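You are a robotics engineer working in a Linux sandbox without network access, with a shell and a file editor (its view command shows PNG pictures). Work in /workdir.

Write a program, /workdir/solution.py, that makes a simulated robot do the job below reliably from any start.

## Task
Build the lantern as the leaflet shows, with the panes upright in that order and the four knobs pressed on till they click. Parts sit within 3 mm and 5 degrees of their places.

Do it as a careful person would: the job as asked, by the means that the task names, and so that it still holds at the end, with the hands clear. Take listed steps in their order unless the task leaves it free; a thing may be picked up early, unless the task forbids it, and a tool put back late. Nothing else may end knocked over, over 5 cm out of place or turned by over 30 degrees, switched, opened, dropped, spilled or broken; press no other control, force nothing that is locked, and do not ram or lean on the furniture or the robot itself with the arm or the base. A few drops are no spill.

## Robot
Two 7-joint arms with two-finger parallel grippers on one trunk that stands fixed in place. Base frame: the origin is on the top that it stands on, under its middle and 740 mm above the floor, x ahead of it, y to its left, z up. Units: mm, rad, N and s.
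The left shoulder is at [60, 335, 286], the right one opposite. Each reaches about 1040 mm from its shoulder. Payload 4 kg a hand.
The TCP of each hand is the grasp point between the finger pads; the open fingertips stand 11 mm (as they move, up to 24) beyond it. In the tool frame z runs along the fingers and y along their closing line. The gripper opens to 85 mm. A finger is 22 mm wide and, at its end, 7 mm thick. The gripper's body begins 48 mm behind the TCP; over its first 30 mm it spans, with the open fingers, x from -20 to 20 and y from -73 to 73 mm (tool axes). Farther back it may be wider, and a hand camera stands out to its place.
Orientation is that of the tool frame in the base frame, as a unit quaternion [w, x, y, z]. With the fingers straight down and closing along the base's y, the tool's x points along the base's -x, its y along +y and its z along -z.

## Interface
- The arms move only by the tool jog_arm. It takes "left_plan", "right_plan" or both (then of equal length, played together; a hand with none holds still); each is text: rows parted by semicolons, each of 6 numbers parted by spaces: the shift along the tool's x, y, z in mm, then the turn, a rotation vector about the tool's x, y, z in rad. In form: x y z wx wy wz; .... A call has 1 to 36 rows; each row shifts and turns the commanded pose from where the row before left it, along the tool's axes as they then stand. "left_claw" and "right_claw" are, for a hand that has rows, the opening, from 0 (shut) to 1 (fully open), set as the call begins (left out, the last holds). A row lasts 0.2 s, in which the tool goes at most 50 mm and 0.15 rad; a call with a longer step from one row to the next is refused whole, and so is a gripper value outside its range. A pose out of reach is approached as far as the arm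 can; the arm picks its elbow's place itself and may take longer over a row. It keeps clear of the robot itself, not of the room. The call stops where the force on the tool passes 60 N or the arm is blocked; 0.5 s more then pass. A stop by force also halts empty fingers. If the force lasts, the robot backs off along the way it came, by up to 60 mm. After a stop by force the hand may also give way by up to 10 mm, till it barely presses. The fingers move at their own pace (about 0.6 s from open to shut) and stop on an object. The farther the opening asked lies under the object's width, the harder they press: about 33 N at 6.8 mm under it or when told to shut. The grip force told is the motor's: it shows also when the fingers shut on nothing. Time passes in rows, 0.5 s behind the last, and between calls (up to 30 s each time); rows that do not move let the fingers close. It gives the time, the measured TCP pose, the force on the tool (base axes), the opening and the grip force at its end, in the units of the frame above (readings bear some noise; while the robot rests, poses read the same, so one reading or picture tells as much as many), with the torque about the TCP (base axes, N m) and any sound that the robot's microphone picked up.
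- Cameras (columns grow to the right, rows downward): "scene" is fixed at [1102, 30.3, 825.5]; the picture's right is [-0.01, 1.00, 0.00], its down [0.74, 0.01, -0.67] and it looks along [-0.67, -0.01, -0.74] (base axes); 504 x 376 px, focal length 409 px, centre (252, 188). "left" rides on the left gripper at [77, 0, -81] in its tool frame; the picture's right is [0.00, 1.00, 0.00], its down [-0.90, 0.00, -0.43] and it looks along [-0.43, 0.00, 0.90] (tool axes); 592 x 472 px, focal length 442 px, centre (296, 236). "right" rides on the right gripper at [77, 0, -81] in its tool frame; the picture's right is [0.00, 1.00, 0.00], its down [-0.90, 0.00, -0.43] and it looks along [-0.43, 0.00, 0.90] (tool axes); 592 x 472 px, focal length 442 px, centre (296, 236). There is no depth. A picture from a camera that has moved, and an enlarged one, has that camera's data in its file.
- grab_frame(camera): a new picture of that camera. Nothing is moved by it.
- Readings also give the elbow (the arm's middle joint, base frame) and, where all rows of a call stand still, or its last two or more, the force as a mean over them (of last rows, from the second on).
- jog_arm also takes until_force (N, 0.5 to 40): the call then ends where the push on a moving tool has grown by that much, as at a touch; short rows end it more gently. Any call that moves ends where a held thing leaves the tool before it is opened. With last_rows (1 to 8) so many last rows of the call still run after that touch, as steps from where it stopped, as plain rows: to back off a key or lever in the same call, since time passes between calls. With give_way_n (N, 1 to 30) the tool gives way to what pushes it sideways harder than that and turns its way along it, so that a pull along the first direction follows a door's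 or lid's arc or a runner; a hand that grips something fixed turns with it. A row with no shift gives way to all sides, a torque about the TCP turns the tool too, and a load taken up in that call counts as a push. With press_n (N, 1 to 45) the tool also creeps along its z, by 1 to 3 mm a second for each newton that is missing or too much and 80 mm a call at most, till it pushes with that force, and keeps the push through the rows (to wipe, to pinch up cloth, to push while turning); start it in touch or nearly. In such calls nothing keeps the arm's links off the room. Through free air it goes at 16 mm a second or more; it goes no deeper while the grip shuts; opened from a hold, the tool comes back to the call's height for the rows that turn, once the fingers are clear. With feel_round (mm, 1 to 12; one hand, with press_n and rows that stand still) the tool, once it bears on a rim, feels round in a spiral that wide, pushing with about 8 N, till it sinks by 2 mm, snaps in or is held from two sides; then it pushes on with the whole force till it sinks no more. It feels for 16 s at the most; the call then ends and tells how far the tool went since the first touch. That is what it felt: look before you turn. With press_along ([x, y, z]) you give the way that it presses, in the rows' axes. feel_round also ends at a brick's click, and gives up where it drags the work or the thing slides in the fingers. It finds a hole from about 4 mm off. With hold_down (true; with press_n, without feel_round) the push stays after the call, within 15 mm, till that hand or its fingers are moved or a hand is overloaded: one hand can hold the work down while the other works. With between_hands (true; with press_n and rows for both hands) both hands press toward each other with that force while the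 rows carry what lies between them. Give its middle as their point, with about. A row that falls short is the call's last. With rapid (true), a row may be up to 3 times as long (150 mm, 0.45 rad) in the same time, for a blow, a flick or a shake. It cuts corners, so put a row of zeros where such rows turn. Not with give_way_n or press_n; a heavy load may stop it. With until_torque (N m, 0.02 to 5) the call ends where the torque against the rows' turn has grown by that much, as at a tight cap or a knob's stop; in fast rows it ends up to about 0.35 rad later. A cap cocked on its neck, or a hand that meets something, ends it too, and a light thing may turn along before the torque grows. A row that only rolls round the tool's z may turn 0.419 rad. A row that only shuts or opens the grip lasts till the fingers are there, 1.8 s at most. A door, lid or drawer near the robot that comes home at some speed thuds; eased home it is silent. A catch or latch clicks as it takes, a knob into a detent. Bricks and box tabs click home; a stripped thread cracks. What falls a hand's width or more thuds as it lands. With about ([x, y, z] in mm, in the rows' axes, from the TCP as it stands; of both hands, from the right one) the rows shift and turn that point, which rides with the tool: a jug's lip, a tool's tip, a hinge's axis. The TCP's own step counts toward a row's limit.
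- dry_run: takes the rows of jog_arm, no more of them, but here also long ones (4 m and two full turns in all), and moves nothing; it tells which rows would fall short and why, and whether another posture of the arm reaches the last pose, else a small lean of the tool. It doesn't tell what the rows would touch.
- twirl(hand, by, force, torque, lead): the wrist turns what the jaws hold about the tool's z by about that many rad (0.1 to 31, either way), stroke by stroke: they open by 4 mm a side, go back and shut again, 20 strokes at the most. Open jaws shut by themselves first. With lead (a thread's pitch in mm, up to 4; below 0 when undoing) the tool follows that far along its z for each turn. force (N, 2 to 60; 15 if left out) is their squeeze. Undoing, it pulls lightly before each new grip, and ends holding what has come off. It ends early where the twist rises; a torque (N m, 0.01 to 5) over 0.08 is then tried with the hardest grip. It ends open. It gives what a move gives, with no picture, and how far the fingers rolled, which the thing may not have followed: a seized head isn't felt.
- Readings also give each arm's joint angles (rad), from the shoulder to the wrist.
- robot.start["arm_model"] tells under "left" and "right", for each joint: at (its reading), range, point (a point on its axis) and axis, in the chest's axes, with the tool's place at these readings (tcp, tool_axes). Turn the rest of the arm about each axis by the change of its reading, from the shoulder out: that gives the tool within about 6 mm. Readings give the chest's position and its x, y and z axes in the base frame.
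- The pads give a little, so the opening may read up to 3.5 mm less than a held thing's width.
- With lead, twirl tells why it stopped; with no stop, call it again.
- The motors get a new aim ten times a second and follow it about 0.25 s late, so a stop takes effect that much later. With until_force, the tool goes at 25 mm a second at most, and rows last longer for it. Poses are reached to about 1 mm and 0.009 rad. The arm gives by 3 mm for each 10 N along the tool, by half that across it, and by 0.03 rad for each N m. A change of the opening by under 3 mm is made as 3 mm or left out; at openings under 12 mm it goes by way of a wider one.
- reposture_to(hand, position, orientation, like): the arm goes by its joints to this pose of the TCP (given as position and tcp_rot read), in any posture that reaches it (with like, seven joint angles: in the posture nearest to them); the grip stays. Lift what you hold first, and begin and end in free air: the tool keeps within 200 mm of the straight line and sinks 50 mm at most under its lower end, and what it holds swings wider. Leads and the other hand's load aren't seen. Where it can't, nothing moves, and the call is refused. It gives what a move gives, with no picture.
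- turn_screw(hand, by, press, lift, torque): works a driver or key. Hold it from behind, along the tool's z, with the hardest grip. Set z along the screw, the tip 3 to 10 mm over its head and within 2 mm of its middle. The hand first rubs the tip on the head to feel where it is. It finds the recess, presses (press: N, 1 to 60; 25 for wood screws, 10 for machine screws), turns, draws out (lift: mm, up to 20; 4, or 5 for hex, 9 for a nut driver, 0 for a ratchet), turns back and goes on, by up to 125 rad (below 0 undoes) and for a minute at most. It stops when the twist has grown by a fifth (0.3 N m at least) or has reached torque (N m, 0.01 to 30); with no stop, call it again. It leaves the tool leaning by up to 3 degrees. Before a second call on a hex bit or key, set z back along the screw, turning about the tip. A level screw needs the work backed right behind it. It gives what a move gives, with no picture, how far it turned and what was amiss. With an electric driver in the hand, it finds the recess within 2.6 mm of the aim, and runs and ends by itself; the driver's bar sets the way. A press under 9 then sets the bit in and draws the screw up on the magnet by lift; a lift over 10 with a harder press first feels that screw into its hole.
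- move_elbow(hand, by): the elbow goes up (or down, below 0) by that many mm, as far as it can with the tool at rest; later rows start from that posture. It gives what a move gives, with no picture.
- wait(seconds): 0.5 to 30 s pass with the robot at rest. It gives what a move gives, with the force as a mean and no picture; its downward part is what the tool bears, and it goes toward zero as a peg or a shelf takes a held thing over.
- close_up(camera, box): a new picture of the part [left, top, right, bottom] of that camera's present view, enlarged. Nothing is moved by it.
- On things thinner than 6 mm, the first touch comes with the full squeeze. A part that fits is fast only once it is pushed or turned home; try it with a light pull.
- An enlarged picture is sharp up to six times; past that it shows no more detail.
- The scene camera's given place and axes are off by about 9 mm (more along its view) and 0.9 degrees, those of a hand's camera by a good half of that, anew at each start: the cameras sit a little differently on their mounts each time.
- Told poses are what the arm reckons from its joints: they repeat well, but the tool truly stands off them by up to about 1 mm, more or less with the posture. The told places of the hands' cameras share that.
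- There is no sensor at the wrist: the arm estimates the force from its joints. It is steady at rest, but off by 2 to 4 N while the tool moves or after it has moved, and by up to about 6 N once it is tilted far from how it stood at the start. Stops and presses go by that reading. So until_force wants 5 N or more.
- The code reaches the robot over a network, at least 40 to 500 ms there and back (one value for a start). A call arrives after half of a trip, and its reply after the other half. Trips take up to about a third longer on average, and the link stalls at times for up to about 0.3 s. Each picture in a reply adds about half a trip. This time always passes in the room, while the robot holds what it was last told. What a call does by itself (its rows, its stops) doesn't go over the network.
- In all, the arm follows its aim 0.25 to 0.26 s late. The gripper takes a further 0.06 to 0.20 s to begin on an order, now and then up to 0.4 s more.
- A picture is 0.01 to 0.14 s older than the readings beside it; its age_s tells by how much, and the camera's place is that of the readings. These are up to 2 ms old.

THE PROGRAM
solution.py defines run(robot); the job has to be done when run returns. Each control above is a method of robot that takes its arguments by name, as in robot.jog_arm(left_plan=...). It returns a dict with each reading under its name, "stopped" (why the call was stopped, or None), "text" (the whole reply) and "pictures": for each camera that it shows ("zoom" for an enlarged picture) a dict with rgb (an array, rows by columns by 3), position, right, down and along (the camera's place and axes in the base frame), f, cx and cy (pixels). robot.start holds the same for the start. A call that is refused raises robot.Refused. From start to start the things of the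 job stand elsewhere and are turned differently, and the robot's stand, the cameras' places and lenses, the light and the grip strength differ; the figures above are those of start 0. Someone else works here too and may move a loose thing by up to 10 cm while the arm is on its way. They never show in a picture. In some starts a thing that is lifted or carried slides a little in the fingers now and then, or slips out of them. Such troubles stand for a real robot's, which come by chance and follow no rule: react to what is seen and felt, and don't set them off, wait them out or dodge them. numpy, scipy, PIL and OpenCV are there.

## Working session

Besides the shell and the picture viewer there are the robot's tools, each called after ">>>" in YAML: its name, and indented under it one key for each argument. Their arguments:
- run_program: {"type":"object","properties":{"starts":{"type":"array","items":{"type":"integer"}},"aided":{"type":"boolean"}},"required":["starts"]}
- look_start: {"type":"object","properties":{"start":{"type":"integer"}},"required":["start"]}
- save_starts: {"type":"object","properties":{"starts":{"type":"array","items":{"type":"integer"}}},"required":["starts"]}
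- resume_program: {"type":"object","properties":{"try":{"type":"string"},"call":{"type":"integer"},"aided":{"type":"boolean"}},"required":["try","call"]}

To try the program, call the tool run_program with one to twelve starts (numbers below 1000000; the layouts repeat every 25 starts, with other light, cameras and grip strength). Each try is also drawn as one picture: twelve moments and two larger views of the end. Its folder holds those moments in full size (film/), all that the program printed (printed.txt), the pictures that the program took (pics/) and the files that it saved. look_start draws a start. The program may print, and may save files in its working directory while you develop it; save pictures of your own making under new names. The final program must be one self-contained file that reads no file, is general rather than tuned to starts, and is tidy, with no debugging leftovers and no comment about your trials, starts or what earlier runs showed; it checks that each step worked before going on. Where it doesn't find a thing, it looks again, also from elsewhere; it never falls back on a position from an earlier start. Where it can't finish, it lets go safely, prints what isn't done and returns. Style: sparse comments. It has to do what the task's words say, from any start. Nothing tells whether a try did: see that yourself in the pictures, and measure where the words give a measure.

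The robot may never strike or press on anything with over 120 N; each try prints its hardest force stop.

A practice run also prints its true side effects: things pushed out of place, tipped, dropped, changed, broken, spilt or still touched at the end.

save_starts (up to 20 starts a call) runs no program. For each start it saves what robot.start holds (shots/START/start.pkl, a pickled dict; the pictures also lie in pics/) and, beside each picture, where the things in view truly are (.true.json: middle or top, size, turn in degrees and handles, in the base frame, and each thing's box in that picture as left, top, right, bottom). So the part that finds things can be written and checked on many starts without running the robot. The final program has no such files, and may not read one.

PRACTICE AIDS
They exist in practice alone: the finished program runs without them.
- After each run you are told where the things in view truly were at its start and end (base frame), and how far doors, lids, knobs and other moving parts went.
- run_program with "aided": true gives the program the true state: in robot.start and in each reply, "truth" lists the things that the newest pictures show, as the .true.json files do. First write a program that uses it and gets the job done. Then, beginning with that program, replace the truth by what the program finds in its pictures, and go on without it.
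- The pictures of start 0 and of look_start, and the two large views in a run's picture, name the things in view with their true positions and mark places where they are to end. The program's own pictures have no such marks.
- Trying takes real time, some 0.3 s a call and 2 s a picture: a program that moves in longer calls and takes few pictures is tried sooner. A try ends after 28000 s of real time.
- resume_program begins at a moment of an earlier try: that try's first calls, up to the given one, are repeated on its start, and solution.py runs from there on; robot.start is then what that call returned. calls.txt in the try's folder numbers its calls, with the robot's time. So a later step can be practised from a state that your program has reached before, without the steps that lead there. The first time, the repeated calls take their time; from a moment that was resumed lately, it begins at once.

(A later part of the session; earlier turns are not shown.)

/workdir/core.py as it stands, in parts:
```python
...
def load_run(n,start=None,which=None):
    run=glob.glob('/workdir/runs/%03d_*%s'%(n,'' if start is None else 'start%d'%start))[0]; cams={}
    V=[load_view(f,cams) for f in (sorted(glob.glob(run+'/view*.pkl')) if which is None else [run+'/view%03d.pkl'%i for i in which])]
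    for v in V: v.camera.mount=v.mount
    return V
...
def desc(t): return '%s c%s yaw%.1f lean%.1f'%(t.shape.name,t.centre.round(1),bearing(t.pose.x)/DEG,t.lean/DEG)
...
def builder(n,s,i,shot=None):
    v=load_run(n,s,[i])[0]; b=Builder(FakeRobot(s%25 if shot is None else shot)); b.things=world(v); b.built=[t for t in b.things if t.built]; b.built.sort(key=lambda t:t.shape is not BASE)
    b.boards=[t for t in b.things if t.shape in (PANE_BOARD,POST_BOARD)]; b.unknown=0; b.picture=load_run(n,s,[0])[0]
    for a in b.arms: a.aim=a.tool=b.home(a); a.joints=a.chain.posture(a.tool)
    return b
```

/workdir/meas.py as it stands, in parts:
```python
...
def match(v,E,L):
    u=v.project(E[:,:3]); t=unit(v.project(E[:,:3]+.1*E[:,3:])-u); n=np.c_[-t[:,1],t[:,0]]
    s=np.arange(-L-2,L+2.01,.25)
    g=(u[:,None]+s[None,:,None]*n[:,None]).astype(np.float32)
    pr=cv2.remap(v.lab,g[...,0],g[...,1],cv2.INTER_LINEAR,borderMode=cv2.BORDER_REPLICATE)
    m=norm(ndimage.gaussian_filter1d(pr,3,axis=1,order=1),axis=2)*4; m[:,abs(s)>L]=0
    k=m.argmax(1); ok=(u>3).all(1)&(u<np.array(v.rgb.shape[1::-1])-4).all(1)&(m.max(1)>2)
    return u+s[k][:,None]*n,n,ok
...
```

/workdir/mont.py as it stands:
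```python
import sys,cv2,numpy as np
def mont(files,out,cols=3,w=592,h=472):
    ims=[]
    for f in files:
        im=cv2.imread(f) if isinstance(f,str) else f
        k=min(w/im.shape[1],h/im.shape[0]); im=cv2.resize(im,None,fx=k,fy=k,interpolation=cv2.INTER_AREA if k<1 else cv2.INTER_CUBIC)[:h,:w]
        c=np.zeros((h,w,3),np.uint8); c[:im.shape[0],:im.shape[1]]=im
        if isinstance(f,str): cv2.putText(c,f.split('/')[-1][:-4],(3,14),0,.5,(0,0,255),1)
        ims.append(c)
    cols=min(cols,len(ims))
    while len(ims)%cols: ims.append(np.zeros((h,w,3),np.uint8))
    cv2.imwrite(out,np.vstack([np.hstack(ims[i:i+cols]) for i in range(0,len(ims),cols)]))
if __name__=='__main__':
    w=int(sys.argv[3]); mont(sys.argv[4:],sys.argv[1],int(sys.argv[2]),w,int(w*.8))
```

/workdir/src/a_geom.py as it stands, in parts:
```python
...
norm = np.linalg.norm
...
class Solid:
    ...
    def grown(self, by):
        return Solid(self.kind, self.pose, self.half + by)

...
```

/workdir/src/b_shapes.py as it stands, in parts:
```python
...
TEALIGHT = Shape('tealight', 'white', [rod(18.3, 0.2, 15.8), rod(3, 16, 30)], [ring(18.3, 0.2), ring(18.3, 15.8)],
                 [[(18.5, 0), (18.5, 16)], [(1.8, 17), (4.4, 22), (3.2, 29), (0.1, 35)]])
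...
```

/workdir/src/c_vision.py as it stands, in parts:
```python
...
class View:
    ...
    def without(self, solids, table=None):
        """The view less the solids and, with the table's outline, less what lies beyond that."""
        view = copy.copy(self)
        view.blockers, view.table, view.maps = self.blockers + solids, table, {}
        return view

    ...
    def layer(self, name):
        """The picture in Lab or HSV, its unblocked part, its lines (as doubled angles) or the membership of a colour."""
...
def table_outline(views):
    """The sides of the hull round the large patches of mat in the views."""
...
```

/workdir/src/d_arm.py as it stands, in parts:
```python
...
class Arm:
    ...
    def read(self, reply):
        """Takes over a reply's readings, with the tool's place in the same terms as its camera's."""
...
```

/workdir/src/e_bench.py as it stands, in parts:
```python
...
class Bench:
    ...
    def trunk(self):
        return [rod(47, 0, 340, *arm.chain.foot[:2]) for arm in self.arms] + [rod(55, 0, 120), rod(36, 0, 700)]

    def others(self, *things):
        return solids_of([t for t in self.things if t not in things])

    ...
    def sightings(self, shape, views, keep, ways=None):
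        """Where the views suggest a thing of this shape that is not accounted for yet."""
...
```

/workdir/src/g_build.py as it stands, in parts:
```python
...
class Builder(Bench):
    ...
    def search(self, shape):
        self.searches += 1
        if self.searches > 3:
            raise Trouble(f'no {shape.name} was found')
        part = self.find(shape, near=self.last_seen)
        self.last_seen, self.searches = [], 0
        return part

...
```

View /workdir/v/a.png

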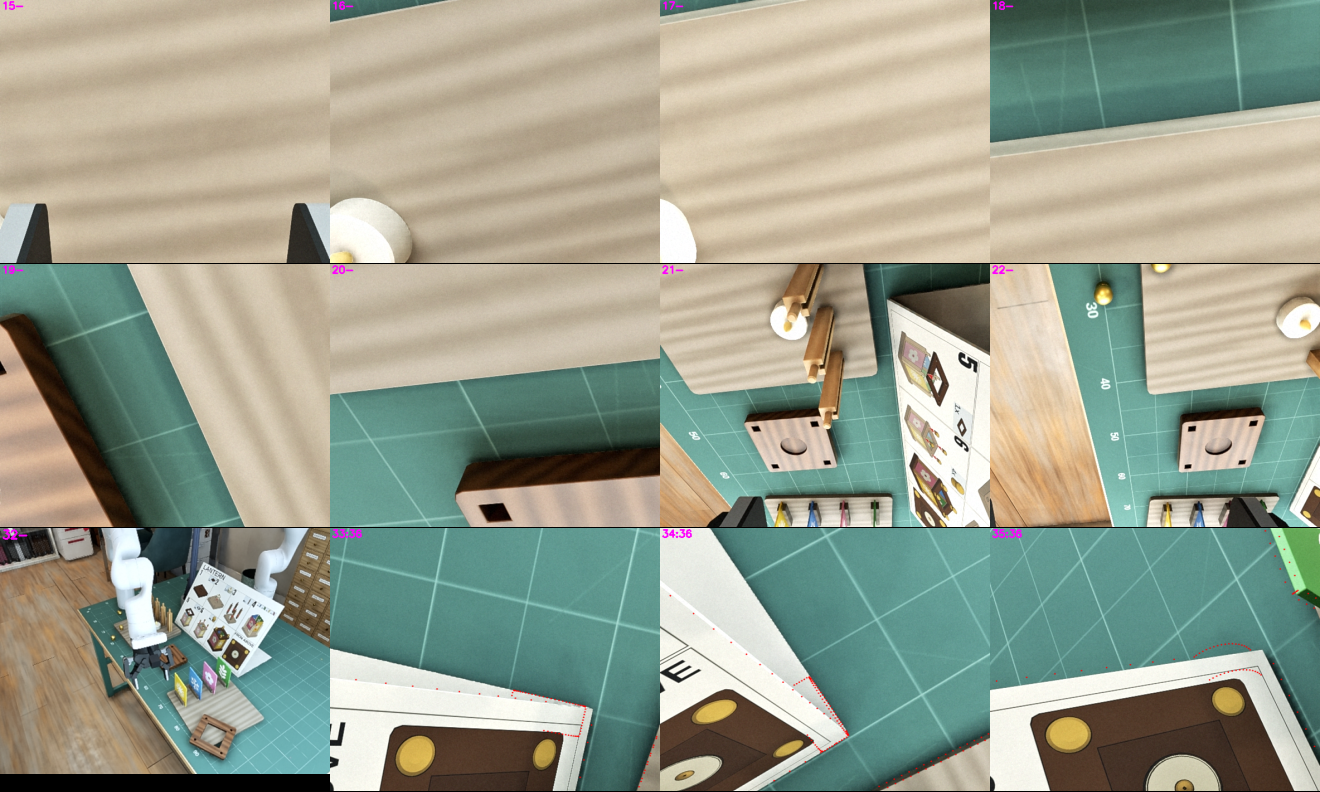

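```bash
cd /workdir; cat src/c_vision.py; cat src/b_shapes.py
```

```text
# ---------------------------------------------------------------- seeing

# Hue (degrees) and saturation: no, full, full and no membership; then the least brightness.
COLOURS = {
    'brown': ((-5, 10, 28, 33), (0.06, 0.14, 1, 2), 0.0),
    'wood': ((22, 27, 42, 50), (0.24, 0.34, 1, 2), 0.1),
    'glare': ((40, 46, 66, 74), (0.09, 0.14, 0.34, 0.42), 0.74),
    'gold': ((33, 39, 62, 80), (0.3, 0.45, 1, 2), 0.12),
    'paper': ((-190, -180, 180, 190), (-1, 0, 0.13, 0.22), 0.6),
    'white': ((-190, -180, 180, 190), (-1, 0, 0.13, 0.22), 0.72),
    'mat': ((140, 155, 190, 200), (0.12, 0.2, 1, 2), 0.12),
    'pink': ((295, 310, 348, 358), (0.06, 0.14, 1, 2), 0.2),
    'yellow': ((40, 45, 62, 70), (0.3, 0.45, 1, 2), 0.25),
    'green': ((85, 100, 138, 150), (0.15, 0.25, 1, 2), 0.18),
    'blue': ((192, 200, 225, 240), (0.2, 0.35, 1, 2), 0.25),
}
BLENDS = {'tan': ('wood', 'glare'), 'stained': [shape.colour for shape in PANES]}


class Camera:
    def __init__(self, robot, name):
        self.robot, self.name = robot, name
        self.mount = Pose()  # where it truly sits, relative to its told place
        self.sight = View(robot.start['pictures'][name], self)

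    def shoot(self, points=None, border=12.0):
        """A picture, enlarged to the points and a border (mm) round them if any are given."""
        sight = self.sight
        if points is not None:
            pixels = sight.project(points)
            pad = border * sight.f / norm(points.mean(0) - sight.pose.p)
            low, high = (pixels.min(0) - pad).clip(0, sight.size), (pixels.max(0) + pad).clip(0, sight.size)
            zoom = min(5.0, *(sight.size / np.maximum(high - low, 1)))
            if zoom > 1.15:
                half = sight.size / zoom / 2
                middle = np.clip((low + high) / 2, half, sight.size - half)
                reply = self.robot.close_up(camera=self.name, box=[int(v) for v in np.r_[middle - half, middle + half]])
                return View(reply['pictures']['zoom'], self)
        return View(self.robot.grab_frame(camera=self.name)['pictures'][self.name], self)


class View:
    def __init__(self, picture, camera):
        self.rgb, self.camera, self.f = np.asarray(picture['rgb']), camera, picture['f']
        u, _, vt = np.linalg.svd(np.c_[picture['right'], picture['down'], picture['along']])
        self.told = Pose(picture['position'], u @ vt)
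        self.middle = np.array([picture['cx'], picture['cy']]) - 0.5
        self.size = np.array(self.rgb.shape[1::-1])
        self.blockers, self.table, self.maps = [], None, {}

    pose = property(lambda self: self.told @ self.camera.mount)

    def without(self, solids, table=None):
        """The view less the solids and, with the table's outline, less what lies beyond that."""
        view = copy.copy(self)
        view.blockers, view.table, view.maps = self.blockers + solids, table, {}
        return view

    def project(self, points):
        q = self.pose.local(points)
        return self.middle + self.f * q[..., :2] / np.maximum(q[..., 2:], 1.0)

    def rays(self, pixels):
        return np.c_[(pixels - self.middle) / self.f, np.ones(len(pixels))] @ self.pose.R.T

    def ground(self, pixels):
        rays = self.rays(pixels)
        return self.pose.p - rays * self.pose.p[2] / np.minimum(rays[:, 2:], -0.05)

    def shows(self, points, border=2):
        pixels = self.project(points)
        return ((pixels > border) & (pixels < self.size - 1 - border)).all(-1)

    def layer(self, name):
        """The picture in Lab or HSV, its unblocked part, its lines (as doubled angles) or the membership of a colour."""
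        if name in self.maps:
            return self.maps[name]
        if name == 'lab':
            out = cv2.cvtColor(self.rgb.astype(np.float32) / 255, cv2.COLOR_RGB2Lab) * np.float32([1, 1.3, 1.3])
        elif name == 'light':
            out = self.layer('lab')[..., 0]
        elif name == 'hsv':
            out = cv2.cvtColor(cv2.GaussianBlur(self.rgb.astype(np.float32) / 255, (0, 0), 0.8), cv2.COLOR_RGB2HSV)
        elif name == 'open':
            rows, columns = np.mgrid[2:self.size[1]:4, 2:self.size[0]:4]
            pixels = np.c_[columns.ravel(), rows.ravel()]
            free = ~hidden(self.pose.p + 3000 * self.rays(pixels), self.pose.p, self.blockers)
            if self.table is not None:
                free &= inset(self.ground(pixels), self.table) > 0
            free = ndimage.minimum_filter(free.reshape(rows.shape), 3)
            out = cv2.resize(free.astype(np.float32), tuple(map(int, self.size)), interpolation=cv2.INTER_NEAREST)
        elif name == 'lines':
            lab = cv2.GaussianBlur(self.layer('lab'), (0, 0), 0.7)
            slope = ((np.gradient(lab, axis=0) - 1j * np.gradient(lab, axis=1)) ** 2).sum(2)
            out = ndimage.gaussian_filter(slope / (abs(slope) + 25) * self.layer('open'), 1.8)
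        elif name == 'board':
            out = self.layer('open') - self.layer('mat')
        elif name in BLENDS:
            out = np.max([self.layer(colour) for colour in BLENDS[name]], axis=0)
        else:
            hues, saturations, dark = COLOURS[name]
            h, s, v = cv2.split(self.layer('hsv'))
            h = (h - np.mean(hues) + 180) % 360 - 180 + np.mean(hues)
            out = (np.interp(h, hues, (0, 1, 1, 0)) * np.interp(s, saturations, (0, 1, 1, 0))
                   * np.interp(v, (dark - 0.08, dark + 0.08), (0, 1))).astype(np.float32) * self.layer('open')
        self.maps[name] = out
        return out

    def sample(self, points, *names):
        pixels = np.rint(self.project(points)).astype(int)
        shown = ((pixels >= 0) & (pixels < self.size)).all(-1)
        pixels[~shown] = 0
        return [self.layer(name)[pixels[..., 1], pixels[..., 0]] * shown for name in names]

    def probe(self, edges, reach):
        """Looks across each edge for steps in colour: their offsets (mm), their strengths and the way across."""
        pose = self.pose
        points = edges[:, :3]
        across = unit(np.cross(edges[:, 3:], points - pose.p))
        pixels = self.project(points)
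        along = unit(self.project(points + 0.1 * edges[:, 3:]) - pixels)
        normal = along[:, ::-1] * (1, -1)
        scale = ((self.project(points + 0.1 * across) - pixels) * normal).sum(1) / 0.1
        span = np.ceil(min(reach * np.median(abs(scale)), 70)) + 4
        steps = np.arange(-span, span + 0.1, 0.5)
        strip = 0
        for side in (-1, 0, 1):
            grid = ((pixels + side * along)[:, None] + steps[:, None] * normal[:, None]).astype(np.float32)
            strip = strip + cv2.remap(self.layer('lab'), grid, None, cv2.INTER_LINEAR, borderMode=cv2.BORDER_REPLICATE)
        slope = norm(ndimage.gaussian_filter1d(strip / 3, 1.8, axis=1, order=1), axis=2) * 2
        before, here, after = slope[:, :-2], slope[:, 1:-1], slope[:, 2:]
        peaks = here * ((here >= before) & (here > after))
        best = np.argsort(-peaks, axis=1)[:, :5]
        fine = steps[1:-1] + 0.25 * (after - before) / np.maximum(2 * here - before - after, 1e-6)
        height = np.take_along_axis(peaks, best, 1)
        nearby = np.take_along_axis(ndimage.maximum_filter1d(here, 21, axis=1), best, 1)
        strength = height ** 2 / (height ** 2 + 1.5 ** 2) * height / (nearby + 1e-6)
        offsets = np.take_along_axis(fine, best, 1).clip(-span, span) / scale[:, None]
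        return offsets, strength, across, 1 / abs(scale)


def visible(things, view, others=()):
    eye = view.pose.p
    edges = np.vstack([moved(t.shape.outline(t.pose.local(eye)), t.pose) for t in things])
    edges = edges[view.shows(edges[:, :3]) & (norm(np.cross(edges[:, 3:], unit(edges[:, :3] - eye)), axis=1) > 0.1)]
    return edges[~hidden(edges[:, :3], eye, solids_of(things) + list(others) + view.blockers)]


def agree(slopes, offsets, strengths, pixel, reach, tries):
    """The small move (in units of doubt) that lays most model edges on picture edges, and the share that it lays there."""
    def support(moves, width):
        miss = (offsets - (moves @ slopes.T)[..., None]) / np.hypot(width, 0.7 * pixel)[:, None]
        return strengths * np.exp(-0.5 * miss.astype(np.float32) ** 2)

    def merit(moves, width):
        return support(moves, width).max(2).mean(1) - 0.004 * (moves ** 2).sum(1)

    count = slopes.shape[1]
    moves = np.vstack([np.zeros(count), rng.normal(0, 0.8, (tries, count))])
    moves = moves[np.r_[0, np.argsort(-merit(moves, reach / 7))[:min(tries, 8)]]]
    for width in np.geomspace(max(reach / 4, 0.25), 0.15, 8):
        weights = support(moves, width)
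        wanted = offsets[np.arange(len(offsets)), weights.argmax(2)]
        weights = weights.max(2) / (width ** 2 + 0.5 * pixel ** 2) / 8
        normal = np.einsum('mn,ni,nj->mij', weights, slopes, slopes) + np.eye(count)
        moves = np.linalg.solve(normal, ((weights * wanted) @ slopes)[..., None])[..., 0]
    best = moves[merit(moves, 0.2).argmax()]
    return best, float(support(best[None], 0.3).max(2).mean())


def fit(things, views, twists, reach, others=(), pivot=None):
    """Moves the things as one until their edges lie on those in the views. Gives the share of edges that match."""
    share = 0.0
    for part, tries in ((1, 300), (0.4, 0)):
        centre = things[0].centre if pivot is None else pivot
        rows = []
        for view in views:
            edges = visible(things, view, others)
            if len(edges):
                edges = edges[np.linspace(0, len(edges) - 1, min(len(edges), 1200 // len(views))).astype(int)]
                offsets, strengths, across, pixel = view.probe(edges, reach * part)
                rows.append((np.c_[across, np.cross(edges[:, :3] - centre, across)] @ twists.T, offsets, strengths, pixel))
        if sum(len(row[0]) for row in rows) < 12:
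            return 0.0
        move, share = agree(*map(np.concatenate, zip(*rows)), reach * part, tries)
        displace(things, Pose(centre).twisted(move @ twists) @ Pose(-centre))
    return share


def level(shift, yaw, lift=0.3):
    return freedom([X * shift, Y * shift, Z * lift], [Z * yaw * DEG])


def loose(shift, angle):
    return freedom(np.eye(3) * shift, np.eye(3) * angle * DEG)


def coverage(points, colour, views):
    """How much of each set of points has the colour, over the views that show it."""
    hits = seen = 0
    for view in views:
        member, shown = view.sample(points, colour, 'open')
        hits, seen = hits + member.sum(-1), seen + shown.sum(-1)
    return hits / np.maximum(seen, 0.7 * points.shape[-2] * min(len(views), 2))


def table_outline(views):
    """The sides of the hull round the large patches of mat in the views."""
    points = []
    for view in views:
        labels = ndimage.label(ndimage.binary_opening(ndimage.binary_closing(view.layer('mat') > 0.5), iterations=2))[0]
        sizes = np.bincount(labels[labels > 0], minlength=1)
        points.append(view.ground(np.argwhere(sizes[labels] > 0.15 * sizes.max())[:, ::-1]))
    return ConvexHull(np.vstack(points)[:, :2]).equations


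def inset(points, outline):
    return -(points[:, :2] @ outline[:, :2].T + outline[:, 2]).max(1)


def likeness(shape, poses, views, count=120):
    """How well the colours and lines of the views speak for the shape in each of the poses."""
    marks = sum(weight * coverage(poses @ points[:count], colour, views) for (colour, weight), points in shape.cues.items())
    edges = shape.edges[::len(shape.edges) // count + 1]
    points, ahead = poses @ edges[:, :3], poses @ (edges[:, :3] + edges[:, 3:])
    for view in views:
        way = unit(view.project(ahead) - view.project(points)) @ (1, -1j)
        marks += (view.sample(points, 'lines')[0] * way ** 2).real.mean(-1) * 1.5 / len(views)
    return marks


def propose(shape, views, rests, allowed, keep, tumble=0.0):
    """Poses in which the shape, resting in one of the given ways, fills a patch of its colour; the likeliest first."""
    def spun(turns, angles):
        return Rotation.from_rotvec(angles).as_matrix() @ turns

    core, n = shape.inside.mean(0), 40000
    places, turns = [np.zeros((0, 3))], [np.zeros((0, 3, 3))]
    for view in views:
        pixels = np.argwhere(view.layer(shape.colour) > 0.5)[:, ::-1]
        if len(pixels):
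            rays = view.rays(rng.choice(pixels, n))
            which = rng.integers(len(rests), size=n)
            R = spun(np.array([r.R for r in rests])[which], np.outer(rng.uniform(-np.pi, np.pi, n), Z))
            arms = np.einsum('nij,nj->ni', R, rng.choice(shape.inside, n))
            drop = np.array([r.p[2] for r in rests])[which] + arms[:, 2] - view.pose.p[2]
            p = view.pose.p + rays * (drop / np.minimum(rays[:, 2], -0.05))[:, None] - arms
            good = np.flatnonzero(allowed(p + R @ core))[:12000 // len(views)]
            places.append(p[good])
            turns.append(R[good])
    places, turns = np.concatenate(places), np.concatenate(turns)
    if not len(places):
        return []
    order = np.argsort(-likeness(shape, Pose(places, turns), views, 50))
    cells = np.floor(np.c_[(places + turns @ core)[:, :2] / max(0.4 * shape.radius, 25), turns[:, :2, 0], turns[:, 2, 2] + 0.5])
    best = order[np.sort(np.unique(cells[order], axis=0, return_index=True)[1])[:20 + 12 * keep]]
    places, turns = places[best], turns[best]
    for size in np.geomspace(0.3, 0.015, 14):
        noise = rng.normal(0, size, (len(places), 16, 6)) * np.linspace(0, 1, 16)[:, None]
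        noise = noise.reshape(-1, 6) * (1, 1, tumble / 8, tumble, tumble, 1.5 + tumble)
        p, R = places.repeat(16, 0), turns.repeat(16, 0)
        Rs = spun(R, noise[:, 3:])
        ps = p + (R - Rs) @ core + noise[:, :3] * shape.radius * 0.6
        marks = likeness(shape, Pose(ps, Rs), views).reshape(-1, 16)
        best = 16 * np.arange(len(places)) + marks.argmax(1)
        places, turns = ps[best], Rs[best]
    found = []
    for k in np.argsort(-marks.max(1)):
        pose = Pose(places[k], turns[k])
        if marks[k].max() > 0.1 and all(norm(pose @ core - other.pose @ core) > 17 for other in found):
            found.append(Thing(shape, pose))
    return found[:keep]


def filled(thing, views, others=()):
    """The share of the thing's unhidden body that has its colour."""
    hits = seen = 0
    for view in views:
        points = thing.pose @ thing.shape.inside
        member, shown = view.sample(points[~hidden(points, view.pose.p, others)], thing.shape.colour, 'open')
        hits, seen = hits + member.sum(), seen + shown.sum()
    return hits / max(seen, 20)


def grooved(post, views, others):
    """How well dark stripes on the post's faces, and their lack, agree with where its grooves should be."""
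    strips = np.array([[(8.1, y, z) for z in range(8, 96, 4)] for y in (0, -4.8, 4.8)])
    total = 0.0
    for view, (quarter, sign) in itertools.product(views, zip(QUARTERS, (1, 1, -1, -1))):
        face = post.pose @ quarter
        light, shown = view.sample(face @ strips, 'light', 'open')
        clear = shown.all(0) & ~hidden(face @ strips[0], view.pose.p, others)
        if between(face.x, view.pose.p - post.centre) < 81 * DEG and clear.sum() > 6:
            darker = np.median(1 - light[0, clear] / (light[1:, clear].min(0) + 1))
            total += sign * np.clip(darker - 0.13, -0.08, 0.08)
    return total


def upright_motif(pane, views, others):
    """How well the motif agrees with which end of the pane is taken for its top, from -1 to 1."""
    spots = np.array([(side * x, 0, z) for x, z in MARKS[pane.shape] for side in (-1, 1)])
    total = 0.0
    for view in views:
        face = spots + Y * 1.5 * np.sign(pane.pose.local(view.pose.p)[1])
        pairs = pane.pose @ np.array([face, UPENDED @ face])
        light, shown = view.sample(pairs, 'light', 'open')
        clear = shown.all(0) & ~hidden(pairs.reshape(-1, 3), view.pose.p, others).reshape(2, -1).any(0)
        total += np.mean(np.clip((light[0] - light[1]) / 10, -1, 1) * clear) / len(views)
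    return total


def locate(things, view, others=()):
    """Fits copies of the things to a view whose camera may sit well off its told place. Gives them and the match."""
    best = (things, 0.0)
    for scatter in (0, 5, 5, 8, 8, 8, 12, 12, 12, 12, 16, 16):
        trial = copies(things, Pose(rng.normal(0, scatter, 3)))
        fit(trial, [view], level(6, 2, 7), 14, others)
        fit(trial, [view], loose(2, 0.5), 4, others)
        best = max(best, (trial, fit(trial, [view], loose(1, 0.5), 2, others)), key=lambda result: result[1])
        if best[1] > 0.65:
            break
    return best


def calibrate(camera, things, views, others=()):
    """Finds the camera's mount from views of things that stood still. Gives the mismatch (mm) of each view."""
    first = things[0].pose
    seen = []
    for view in views:
        trial, share = locate(things, view, others)
        if share > 0.45:
            edges = visible(trial, view, others)[:, :3]
            seen.append((view, trial[0].pose.local(edges), view.project(edges)))
    if len(seen) < 4:
        return None

    def misses(x):
        camera.mount = Pose().twisted(x[:6])
        pose = first.twisted(np.r_[x[6:8], -first.p[2], 0, 0, x[8]])
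        return pose, [(v.project(pose @ p) - pixels).ravel() * norm(v.pose.p - pose.p) / v.f / len(p) ** 0.5
                      for v, p, pixels in seen]

    doubt = np.r_[[5] * 3, [0.01] * 3, 50, 50, 1]
    x = least_squares(lambda x: np.concatenate(misses(x)[1] + [0.1 * x / doubt]), np.zeros(9), x_scale=doubt).x
    pose, left = misses(x)
    displace(things, pose @ first.inv())
    return np.array([norm(miss) for miss in left])


def align(view, things, shift, angle, others=()):
    """Corrects the place of the view's camera so that it sees the things where they are known to be."""
    eye, trial = view.pose, copies(things)
    reach = 2.5 * angle * DEG * norm(eye.p - things[0].centre)
    share = fit(trial, [view], freedom(turns=eye.R.T * angle * DEG), reach, others, eye.p)
    if shift:
        share = fit(trial, [view], loose(shift, shift / 20), 2 * shift, others)
    if share > 0.3:
        view.camera.mount = view.told.inv() @ things[0].pose @ trial[0].pose.inv() @ eye
    return share > 0.3


# ---------------------------------------------------------------- the kit

class Shape:
    """What a thing is made of: solids, sharp edges, turned surfaces, and points that have or lack its colour."""

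    def __init__(self, name, colour, solids, edges, lathes=(), halo=(7, 7, 7), cues=None):
        self.name, self.colour, self.solids, self.lathes = name, colour, solids, lathes
        self.edges = np.vstack(edges)
        self.hull = np.vstack([self.edges] + [ring(r, z)[::3] for profile in lathes for r, z in profile])[:, :3]
        cube = np.array(list(itertools.product((-1, 1), repeat=3)))
        self.corners = np.vstack([s.pose @ (cube * s.half) for s in solids])
        low, high = self.corners.min(0), self.corners.max(0)
        self.centre, self.radius = (low + high) / 2, norm(high - low) / 2
        if cues is None:
            cloud = rng.uniform(low - halo, high + halo, (20000, 3))
            gap = np.min([s.distance(cloud) for s in solids], axis=0) / max(halo)
            cues = {(colour, 1): cloud[gap < 0][:150], (colour, -1): cloud[(gap > 0.5) & (gap < 1)][:150]}
        self.cues, self.inside = cues, cues[colour, 1]

    def outline(self, eye):
        return np.vstack([self.edges] + [contour(profile, eye) for profile in self.lathes])


class Thing:
    def __init__(self, shape, pose):
        self.shape, self.pose = shape, pose

    centre = property(lambda self: self.pose @ self.shape.centre)
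    corners = property(lambda self: self.pose @ self.shape.corners)
    solids = property(lambda self: [s.at(self.pose) for s in self.shape.solids])
    lean = property(lambda self: between(self.pose.z, Z))


def solids_of(things):
    return [s for thing in things for s in thing.solids]


def copies(things, change=Pose()):
    return [Thing(t.shape, change @ t.pose) for t in things]


def displace(things, change):
    for thing in things:
        thing.pose = change @ thing.pose


def assembly(name, colour, things):
    keys = sorted({key for t in things for key in t.shape.cues})
    cues = {key: rng.permutation(np.vstack([t.pose @ t.shape.cues[key] for t in things if key in t.shape.cues]))
            for key in keys}
    edges = [moved(t.shape.edges[::4 if k else 1], t.pose) for k, t in enumerate(things)]
    return Shape(name, colour, solids_of(things), edges, cues=cues)


def pane(name, colour):
    rim = CORNERS * (37.5, 1.5)
    return Shape(name, colour, [box((-37.5, -1.5, 0), (37.5, 1.5, 99))],
                 [loop(rim, z, 4) for z in (0, 99)] + [line((*c, 0), (*c, 99), 4) for c in rim]
                 + [line((x, -1.2, z), (x, 1.2, z), 0.4) for x in (-37.5, 37.5) for z in (0, 99)], halo=(12, 0, 12))


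PITCH, DECK, TENON, BODY, PIN, FRAME_THICK, RECESS = 42.0, 20.0, 12.0, 100.0, 118.0, 10.0, 4.0
QUARTERS = spins(4)

BASE = Shape('base', 'brown', [box((-56, -56, 0), (56, 56, DECK - 0.6))],
             [square(55.7, DECK, 6), square(56, 0, 12), ring(19.4, DECK - 0.5)]
             + [square(5.4, DECK - 0.6, 1.5, c * PITCH) for c in CORNERS], halo=(14, 14, 0))

SECTION = np.array([(-8, -8), (8, -8), (8, -2.15), (4, -2.15), (4, 2.15), (8, 2.15), (8, 8),
                    (2.15, 8), (2.15, 4), (-2.15, 4), (-2.15, 8), (-8, 8)]).clip(-7.92, 7.92)
POST = Shape('post', 'tan',
             [box((-7.92, -7.92, 0), (x, y, BODY)) for x, y in ((7.92, -2.15), (4, 4), (-2.15, 7.92))]
             + [box((2.15, 2.15, 0), (7.92, 7.92, BODY)), box((-5, -5, -TENON), (5, 5, 0)), rod(3.5, BODY, PIN - 1.2)],
             [loop(SECTION, 0, 1.5), loop(SECTION, BODY, 1), square(5, -TENON, 1), ring(2.3, PIN)]
             + [line((*c, 0), (*c, BODY), 5) for c in SECTION if abs(c).max() > 7],
             [[(3.5, BODY), (3.5, PIN - 1.2), (2.3, PIN)]])

FRAME = Shape('frame', 'brown',
              [box((-56, 32, 0), (56, 56, FRAME_THICK)).at(quarter) for quarter in QUARTERS],
              [square(half, z, step) for half in (56, 32) for z, step in ((0, 8), (FRAME_THICK, 4))]
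              + [ring(4.1, FRAME_THICK, c * PITCH) for c in CORNERS], halo=(12, 12, 0))

TEALIGHT = Shape('tealight', 'white', [rod(18.3, 0.2, 15.8), rod(3, 16, 30)], [ring(18.3, 0.2), ring(18.3, 15.8)],
                 [[(18.5, 0), (18.5, 16)], [(1.8, 17), (4.4, 22), (3.2, 29), (0.1, 35)]])

KNOB_HEIGHT = 22.0
KNOB = Shape('knob', 'gold', [rod(8.2, 0, 8.9), rod(9.2, 11.3, 15), rod(7.7, 10, 18.9), rod(4, 18, 21.4)],
             [ring(8.25, 0.1), ring(4.6, 0), ring(8.2, 9.1)],
             [[(8.5, 0.5), (8.5, 8.7)], [(7.9, 9.4), (9.2, 11.3), (9.7, 14.1), (7.9, 18.9), (4.1, 21.5), (0.1, 22)]], halo=(5, 5, 5))

# In the leaflet's order, anticlockwise from above.
PANES = [pane('blossom pane', 'pink'), pane('sun pane', 'yellow'), pane('leaf pane', 'green'), pane('snowflake pane', 'blue')]

# Spots (x, z) of a motif that are white, while those half a turn round are coloured. The other motifs have no top.
MARKS = {PANES[0]: [(0, 70), (0, 73), (22, 55), (14, 32)], PANES[2]: [(2, 75), (2, 79), (2, 82), (15, 69)]}
UPENDED = Pose(2 * PANES[0].centre) @ tilted(180)

HOLES = [Pose((x, 75, 16)) for x in (-78, -26, 26, 78)]
POST_BOARD = Shape('post board', 'board', [box((-110, -120, 0), (110, 120, 16))],
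                   [loop(CORNERS * (110, 120), z, 5) for z in (0, 16)] + [moved(square(5.5, 0, 1.5), hole) for hole in HOLES],
                   halo=(20, 20, 0))
POST_RACK = assembly('post rack', 'tan', [Thing(POST_BOARD, Pose())] + [Thing(POST, hole) for hole in HOLES])

SLOTS = [Pose((-75, y, 9)) for y in (-87, -29, 29, 87)]
PANE_BOARD = Shape('pane board', 'board', [box((-120, -120, 0), (120, 120, 9))]
                   + [box((-30, 2 * s, 0), (30, 8 * s, 16)).at(slot) for slot in SLOTS for s in (-1, 1)],
                   [square(120, z, 5) for z in (0, 9)]
                   + [moved(loop(CORNERS * (30, 3) + (0, y), 16, 4), slot) for slot in SLOTS for y in (-5, 5)], halo=(20, 20, 0))
PANE_RACK = assembly('pane rack', 'stained', [Thing(PANE_BOARD, Pose())] + [Thing(pane('pane', 'stained'), s) for s in SLOTS])

LEAFLET = Shape('leaflet', 'paper', [box((-210, 0, -3), (210, 297, 0))],
                [loop(CORNERS * (210, 148.5) + (0, 148.5), 0, 10)], halo=(30, 30, 0))
LEAFLET_REST = Pose((0, 0, 2), turn(X * 62 * DEG))
LEAFLET.cues['paper', 0.6] = rng.uniform((-210, 0, 0), (210, 297, 0), (150, 3))
LEAFLET.cues['paper', -0.7] = rng.uniform((15, 30, 0), (190, 100, 0), (150, 3))  # its two dark figures

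STEPS = [TEALIGHT] + [POST] * 4 + PANES + [FRAME] + [KNOB] * 4

# Where the parts belong, in the base's frame.
POST_SEATS = [q @ Pose((-PITCH, -PITCH, DECK)) for q in QUARTERS]
PANE_SEATS = [q @ Pose((0, -PITCH, DECK)) for q in QUARTERS]
KNOB_SEATS = [seat.shifted(Z * (BODY + FRAME_THICK)) for seat in POST_SEATS]
FRAME_SEAT = Pose(Z * (DECK + BODY))
TEALIGHT_SEAT = Pose(Z * (DECK - RECESS))
```

```bash
cd /workdir; cat ts.py; cat core.py; cat ti.py
```

```text
# replay sightings / inspects offline: ts.py run start s|i view...   (view = index logged on that line)
from core import *
import re,time
n,s,mode=int(sys.argv[1]),int(sys.argv[2]),sys.argv[3]
L=open(glob.glob('runs/%03d_start%d/log.txt'%(n,s))[0]).read()
def tru(V,shape,c): 
    T=[t for v in V for t in v.info['truth'] or [] if t['name'].endswith(shape.name)]
    return T and (lambda t:(t['centre'],t.get('tilt')))(min(T,key=lambda t:norm(t['centre']-c)))
ims=[]
for a in sys.argv[4:]:
    i,k=map(int,a.split(':')); b=builder(n,s,i); V=load_run(n,s,range(i-k+1,i+1)); b.scene.sight=b.picture
    for arm in b.arms: arm.calibrated=True
    if mode=='s':
        shape=SHAPES[re.search(r" v%d\] sightings \['(.*?) c"%i,L)[1]]
        print(i,[(desc(t),tru(V,shape,t.centre)) for t in b.sightings(shape,V,2)])
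    else:
        m=re.search(r" v%d\] inspect \w+ (.*?) c\[(.*?)\]"%i,L); shape=SHAPES[m[1]]; c=np.array(m[2].split(),float)
        b.things=[t for t in b.things if t.shape is not shape or norm(t.centre-c)>25]
        t=Thing(shape,Pose(c-tilted(90).R@shape.centre,tilted(90).R)); b.views_of=lambda *a:V; t0=time.time()
        r=b.inspect(t,None,40,False); print(i,r,desc(t),'%.2f %.2f'%(fit(copies([t]),V,loose(.3,.3),1.5,b.others()),filled(t,V,b.others())),tru(V,shape,t.centre),'%.0fs'%(time.time()-t0))
        ims+=[cv2.resize(draw(V[-1],[t],b.others()),(400,319),interpolation=cv2.INTER_AREA)]
if ims: cv2.imwrite('v/a.png',np.hstack(ims))
import glob,pickle,sys
for _f in sorted(glob.glob('/workdir/src/*.py')): exec(compile(open(_f).read(),_f,'exec'))
np.set_printoptions(suppress=True,linewidth=200,precision=2)
from mont import mont
class Cam0(Camera):
    def __init__(s,name): s.name=name; s.mount=Pose()
def load_view(f,cams):
    d=pickle.load(open(f,'rb')); cam=cams.setdefault(d['cam'],Cam0(d['cam']))
    d['pic']['rgb']=cv2.imdecode(d['png'],1)
    v=View(d['pic'],cam); v.blockers=[Solid(k,Pose(p,R),h) for k,p,R,h in d['blockers']]; v.info=d; v.mount=Pose(*d['mount']); return v
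def load_run(n,start=None,which=None):
    run=glob.glob('/workdir/runs/%03d_*%s'%(n,'' if start is None else 'start%d'%start))[0]; cams={}
    V=[load_view(f,cams) for f in (sorted(glob.glob(run+'/view*.pkl')) if which is None else [run+'/view%03d.pkl'%i for i in which])]
    for v in V: v.camera.mount=v.mount
    return V
def draw(v,things,others=(),k=1,im=None,col=(0,0,255)):
    if im is None: im=cv2.resize(v.rgb[:,:,::-1],None,fx=k,fy=k,interpolation=cv2.INTER_CUBIC)
    if things:
        for u in v.project(visible(things,v,others)[:,:3]): cv2.circle(im,tuple(np.round(((u+.5)*k-.5)*16).astype(int)),12,col,-1,cv2.LINE_AA,4)
    return im
def desc(t): return '%s c%s yaw%.1f lean%.1f'%(t.shape.name,t.centre.round(1),bearing(t.pose.x)/DEG,t.lean/DEG)
def truths(V):
    out=[]
    for v in V:
        for t in v.info['truth'] or []:
            if not any(o['name']==t['name'] and o['centre']==t['centre'] for o in out): out.append(t)
    return out
def cal12(s):
    V=load_run(12,s); T=truths(V); t=[t for t in T if 'base' in t['name']][0]
    b=Thing(BASE,standing(flat(t['centre']),t['yaw']*DEG))
    for _ in range(2): calibrate(V[1].camera,[b],V[7:12])
    return V,T,b
SHAPES={s.name:s for s in [BASE,POST,FRAME,TEALIGHT,KNOB,POST_BOARD,PANE_BOARD,POST_RACK,PANE_RACK,LEAFLET]+PANES}
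def world(v):
    out=[]
    for n,p,R,built,held in v.info['extra']['things']:
        t=Thing(SHAPES[n],Pose(p,R)); t.built=built; t.held=held; out.append(t)
    return out
class FakeRobot:
    class Refused(Exception): pass
    def __init__(s,start): s.start=pickle.load(open('/workdir/shots/%d/start.pkl'%start,'rb'))
def builder(n,s,i,shot=None):
    v=load_run(n,s,[i])[0]; b=Builder(FakeRobot(s%25 if shot is None else shot)); b.things=world(v); b.built=[t for t in b.things if t.built]; b.built.sort(key=lambda t:t.shape is not BASE)
    b.boards=[t for t in b.things if t.shape in (PANE_BOARD,POST_BOARD)]; b.unknown=0; b.picture=load_run(n,s,[0])[0]
    for a in b.arms: a.aim=a.tool=b.home(a); a.joints=a.chain.posture(a.tool)
    return b
# inspect stats vs truth: ti.py runs...
from core import *
import re,collections
R=collections.defaultdict(list)
for n in sys.argv[1:]:
  for d in sorted(glob.glob('runs/%03d_*'%int(n))):
    s=int(d.split('start')[1]); L=open(d+'/log.txt').read().split('\n')
    for a,l in zip(L,L[1:]):
        m=re.match(r'\[c\d+ t\d+ v(\d+)\] +likeliest \d+ (.*?) c\[(.*?)\] .* ([\d.]+) ([\d.]+)$',a)
        if not m or 'inspect' not in l: continue
        T=pickle.load(open(d+'/view%03d.pkl'%int(m[1]),'rb'))['truth'] or []; c=np.array(m[3].split(),float)
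        e=min([norm(t['centre']-c) for t in T if t['name'].endswith(m[2])],default=99)
        R[m[2].split()[-1],'ok' if e<4.5 else 'off' if e<40 else 'false'].append((float(m[4]),float(m[5]),s,int(m[1])))
for k,v in sorted(R.items()):
    if k[0] in('rack','lantern'): continue
    v.sort(key=lambda x:x[0]+.5*x[1]); print(k,len(v),*(v[:6] if k[1]=='ok' else v[-9:]))
```

```bash
cd /workdir; cat > t1.py <<'E'
from core import *
b=builder(23,123,22); V=load_run(23,123,[21,22]); b.scene.sight=b.picture
for t in b.things: print(desc(t))
print([desc(t) for t in b.sightings(TEALIGHT,V,5)])
floors=[t for t in b.things if t.shape.colour in('board','brown')]
known=[s.grown(2) for s in b.others(*floors)+b.trunk()]
table=table_outline([b.picture]+V)
W=[v.without(known,table) for v in V]
ims=[]
for w in W: ims+=[w.rgb[:,:,::-1],cv2.cvtColor((w.layer('white')*200+w.layer('open')*50).astype(np.uint8),cv2.COLOR_GRAY2BGR)]
mont(ims,'v/a.png',4,330,264)
E
python3 t1.py
```

```text
base c[420.7 -31.    9.7] yaw133.1 lean0.0
leaflet c[269.  145.7 133.1] yaw45.0 lean62.0
pane board c[617.1 162.6  11.4] yaw38.4 lean0.0
blossom pane c[540.3 138.8  57.4] yaw38.4 lean0.0
sun pane c[612.3  47.9  57.4] yaw38.4 lean0.0
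leaf pane c[504.3 184.3  57.4] yaw38.4 lean0.0
snowflake pane c[576.3  93.3  57.4] yaw38.4 lean0.0
frame c[733.4 169.9  14. ] yaw71.8 lean0.0
post board c[ 250.7 -168.5    7.4] yaw44.2 lean0.0
post c[ 142.5 -169.2   67.8] yaw44.2 lean0.0
post c[ 179.7 -132.9   67.8] yaw44.2 lean0.0
post c[217.  -96.6  67.8] yaw44.2 lean0.0
post c[254.2 -60.4  67.8] yaw44.2 lean0.0
knob c[ 345.1 -301.5   11.3] yaw-20.9 lean140.0
knob c[ 285.4 -279.    30.7] yaw91.6 lean0.0
knob c[ 100.7 -161.5   27.3] yaw-55.1 lean140.0
knob c[ 153.5 -330.9   11.3] yaw-39.4 lean140.0
['tealight c[624.   32.9  18.3] yaw-135.7 lean90.0', 'tealight c[ 241.8 -125.5   31.1] yaw-165.0 lean0.0', 'tealight c[600.7  77.4  31.1] yaw48.2 lean0.0', 'tealight c[601.3  20.7  18.3] yaw176.9 lean90.0', 'tealight c[557.8 110.3  39.6] yaw76.5 lean45.0']
```

View /workdir/v/a.png

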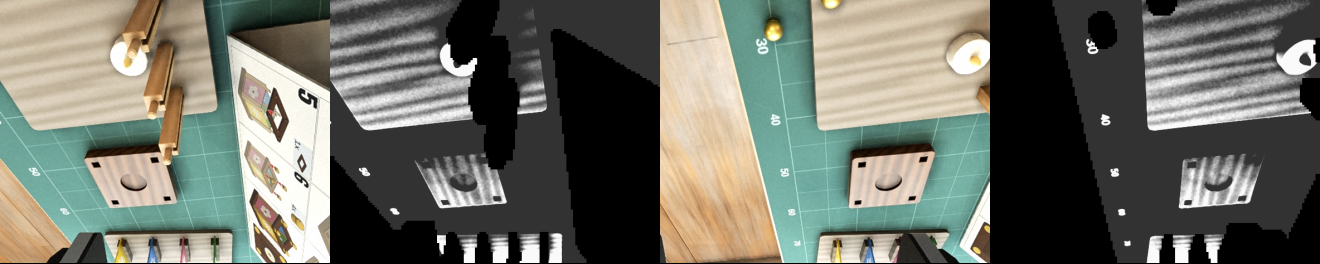

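```bash
cd /workdir; cat > tj.py <<'E'
# inspect stats, labelled by whether the part was later taken there: tj.py runs...
import glob,re,sys,collections,numpy as np,pickle
R=collections.defaultdict(list)
for n in sys.argv[1:]:
  for d in sorted(glob.glob('runs/%03d_*'%int(n))):
    s=int(d.split('start')[1]); L=open(d+'/log.txt').read().split('\n')
    took=[(k,m[1],np.array(m[2].split(),float)-(0,0,30)) for k,l in enumerate(L) for m in [re.search(r'took (.*?) c\[(.*?)\]',l)] if m]
    for k,(a,l) in enumerate(zip(L,L[1:])):
        m=re.match(r'\[c\d+ t\d+ v(\d+)\] +likeliest \d+ (.*?) c\[(.*?)\] .*lean([\d.]+).* ([\d.]+) ([\d.]+)$',a)
        if not m or 'inspect' not in l or m[2] in('base','pane rack','post rack','lantern'): continue
        c=np.array(m[3].split(),float)
        e=min([np.linalg.norm((p-c)) for j,nm,p in took if j>k and nm==m[2]],default=99)
        R[m[2].split()[-1],'ok' if e<7 else 'off' if e<40 else 'false'].append((float(m[5]),float(m[6]),round(float(m[4])),int(n),s,int(m[1])))
pickle.dump(dict(R),open('v/tj.pkl','wb'))
for k,v in sorted(R.items()):
    v.sort(); print(k,len(v),*(v[:7] if k[1]=='ok' else v[-8:]), 'median',v[len(v)//2][0])
E
python3 tj.py 20 21 22 23 | sed 's/, /,/g'
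```

```text
('frame','false') 1 (0.86,0.6,8,23,117,109) median 0.86
('frame','ok') 26 (0.67,0.79,1,23,119,171) (0.75,0.89,0,22,115,111) (0.76,0.81,0,20,24,105) (0.79,1.0,0,23,120,108) (0.81,0.51,0,23,121,107) (0.83,0.92,0,20,8,131) (0.83,0.95,0,23,121,112) median 0.88
('knob','false') 20 (0.84,0.76,3,22,115,157) (0.84,0.78,3,22,115,133) (0.84,0.81,2,22,115,124) (0.84,0.85,2,22,115,130) (0.85,0.78,2,22,115,121) (0.85,0.78,3,22,115,154) (0.85,0.84,2,22,115,127) (0.87,0.84,2,22,115,166) median 0.83
('knob','off') 6 (0.65,0.81,80,23,2,163) (0.67,0.87,81,22,102,162) (0.69,0.81,81,23,2,149) (0.7,0.82,80,23,2,159) (0.75,0.84,82,22,102,158) (0.76,0.81,2,22,112,158) median 0.7
('knob','ok') 130 (0.64,0.68,81,20,8,160) (0.64,0.84,83,23,22,160) (0.65,0.86,82,22,116,137) (0.66,0.75,84,23,22,171) (0.69,0.85,82,23,22,166) (0.7,0.54,177,20,24,231) (0.7,0.61,179,20,24,193) median 0.78
('pane','false') 2 (0.85,0.77,90,21,2,291) (0.9,0.51,0,22,114,87) median 0.9
('pane','off') 8 (0.33,0.7,78,23,119,106) (0.37,0.64,105,23,119,101) (0.41,0.69,97,23,119,109) (0.45,0.71,106,23,119,97) (0.47,0.21,90,21,2,212) (0.48,0.63,82,23,119,117) (0.66,0.68,2,23,119,88) (0.66,0.69,1,23,119,91) median 0.47
('pane','ok') 133 (0.48,0.75,95,21,2,249) (0.58,0.76,95,21,2,252) (0.73,0.74,89,21,2,273) (0.76,0.73,1,23,22,88) (0.77,0.33,90,21,2,151) (0.77,0.74,1,22,103,83) (0.77,0.89,1,22,102,95) median 0.88
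('post','false') 323 (0.77,0.88,90,21,20,93) (0.77,0.9,90,21,20,69) (0.79,0.16,0,21,10,362) (0.79,0.5,0,21,10,42) (0.79,0.87,90,21,20,87) (0.79,0.88,90,21,20,90) (0.8,0.86,0,22,100,58) (0.8,0.87,90,21,20,72) median 0.31
('post','ok') 136 (0.54,0.59,89,21,2,74) (0.59,0.85,0,20,24,24) (0.6,0.68,0,20,8,44) (0.61,0.44,1,21,10,45) (0.65,0.8,0,20,24,36) (0.65,0.87,0,20,8,78) (0.65,0.93,0,23,119,46) median 0.74
('tealight','false') 25 (0.46,0.76,87,23,123,83) (0.47,0.69,90,23,123,45) (0.47,0.77,90,23,123,94) (0.47,0.8,95,23,123,90) (0.47,0.83,91,23,123,98) (0.54,0.93,85,23,123,35) (0.55,0.77,89,23,123,107) (0.66,0.87,1,23,123,14) median 0.41
('tealight','ok') 36 (0.55,0.9,91,20,22,14) (0.58,0.83,91,23,22,21) (0.58,0.85,31,23,120,21) (0.6,0.78,34,23,120,15) (0.61,0.92,2,23,121,14) (0.61,0.94,136,22,109,20) (0.61,0.97,137,22,109,15) median 0.66
```

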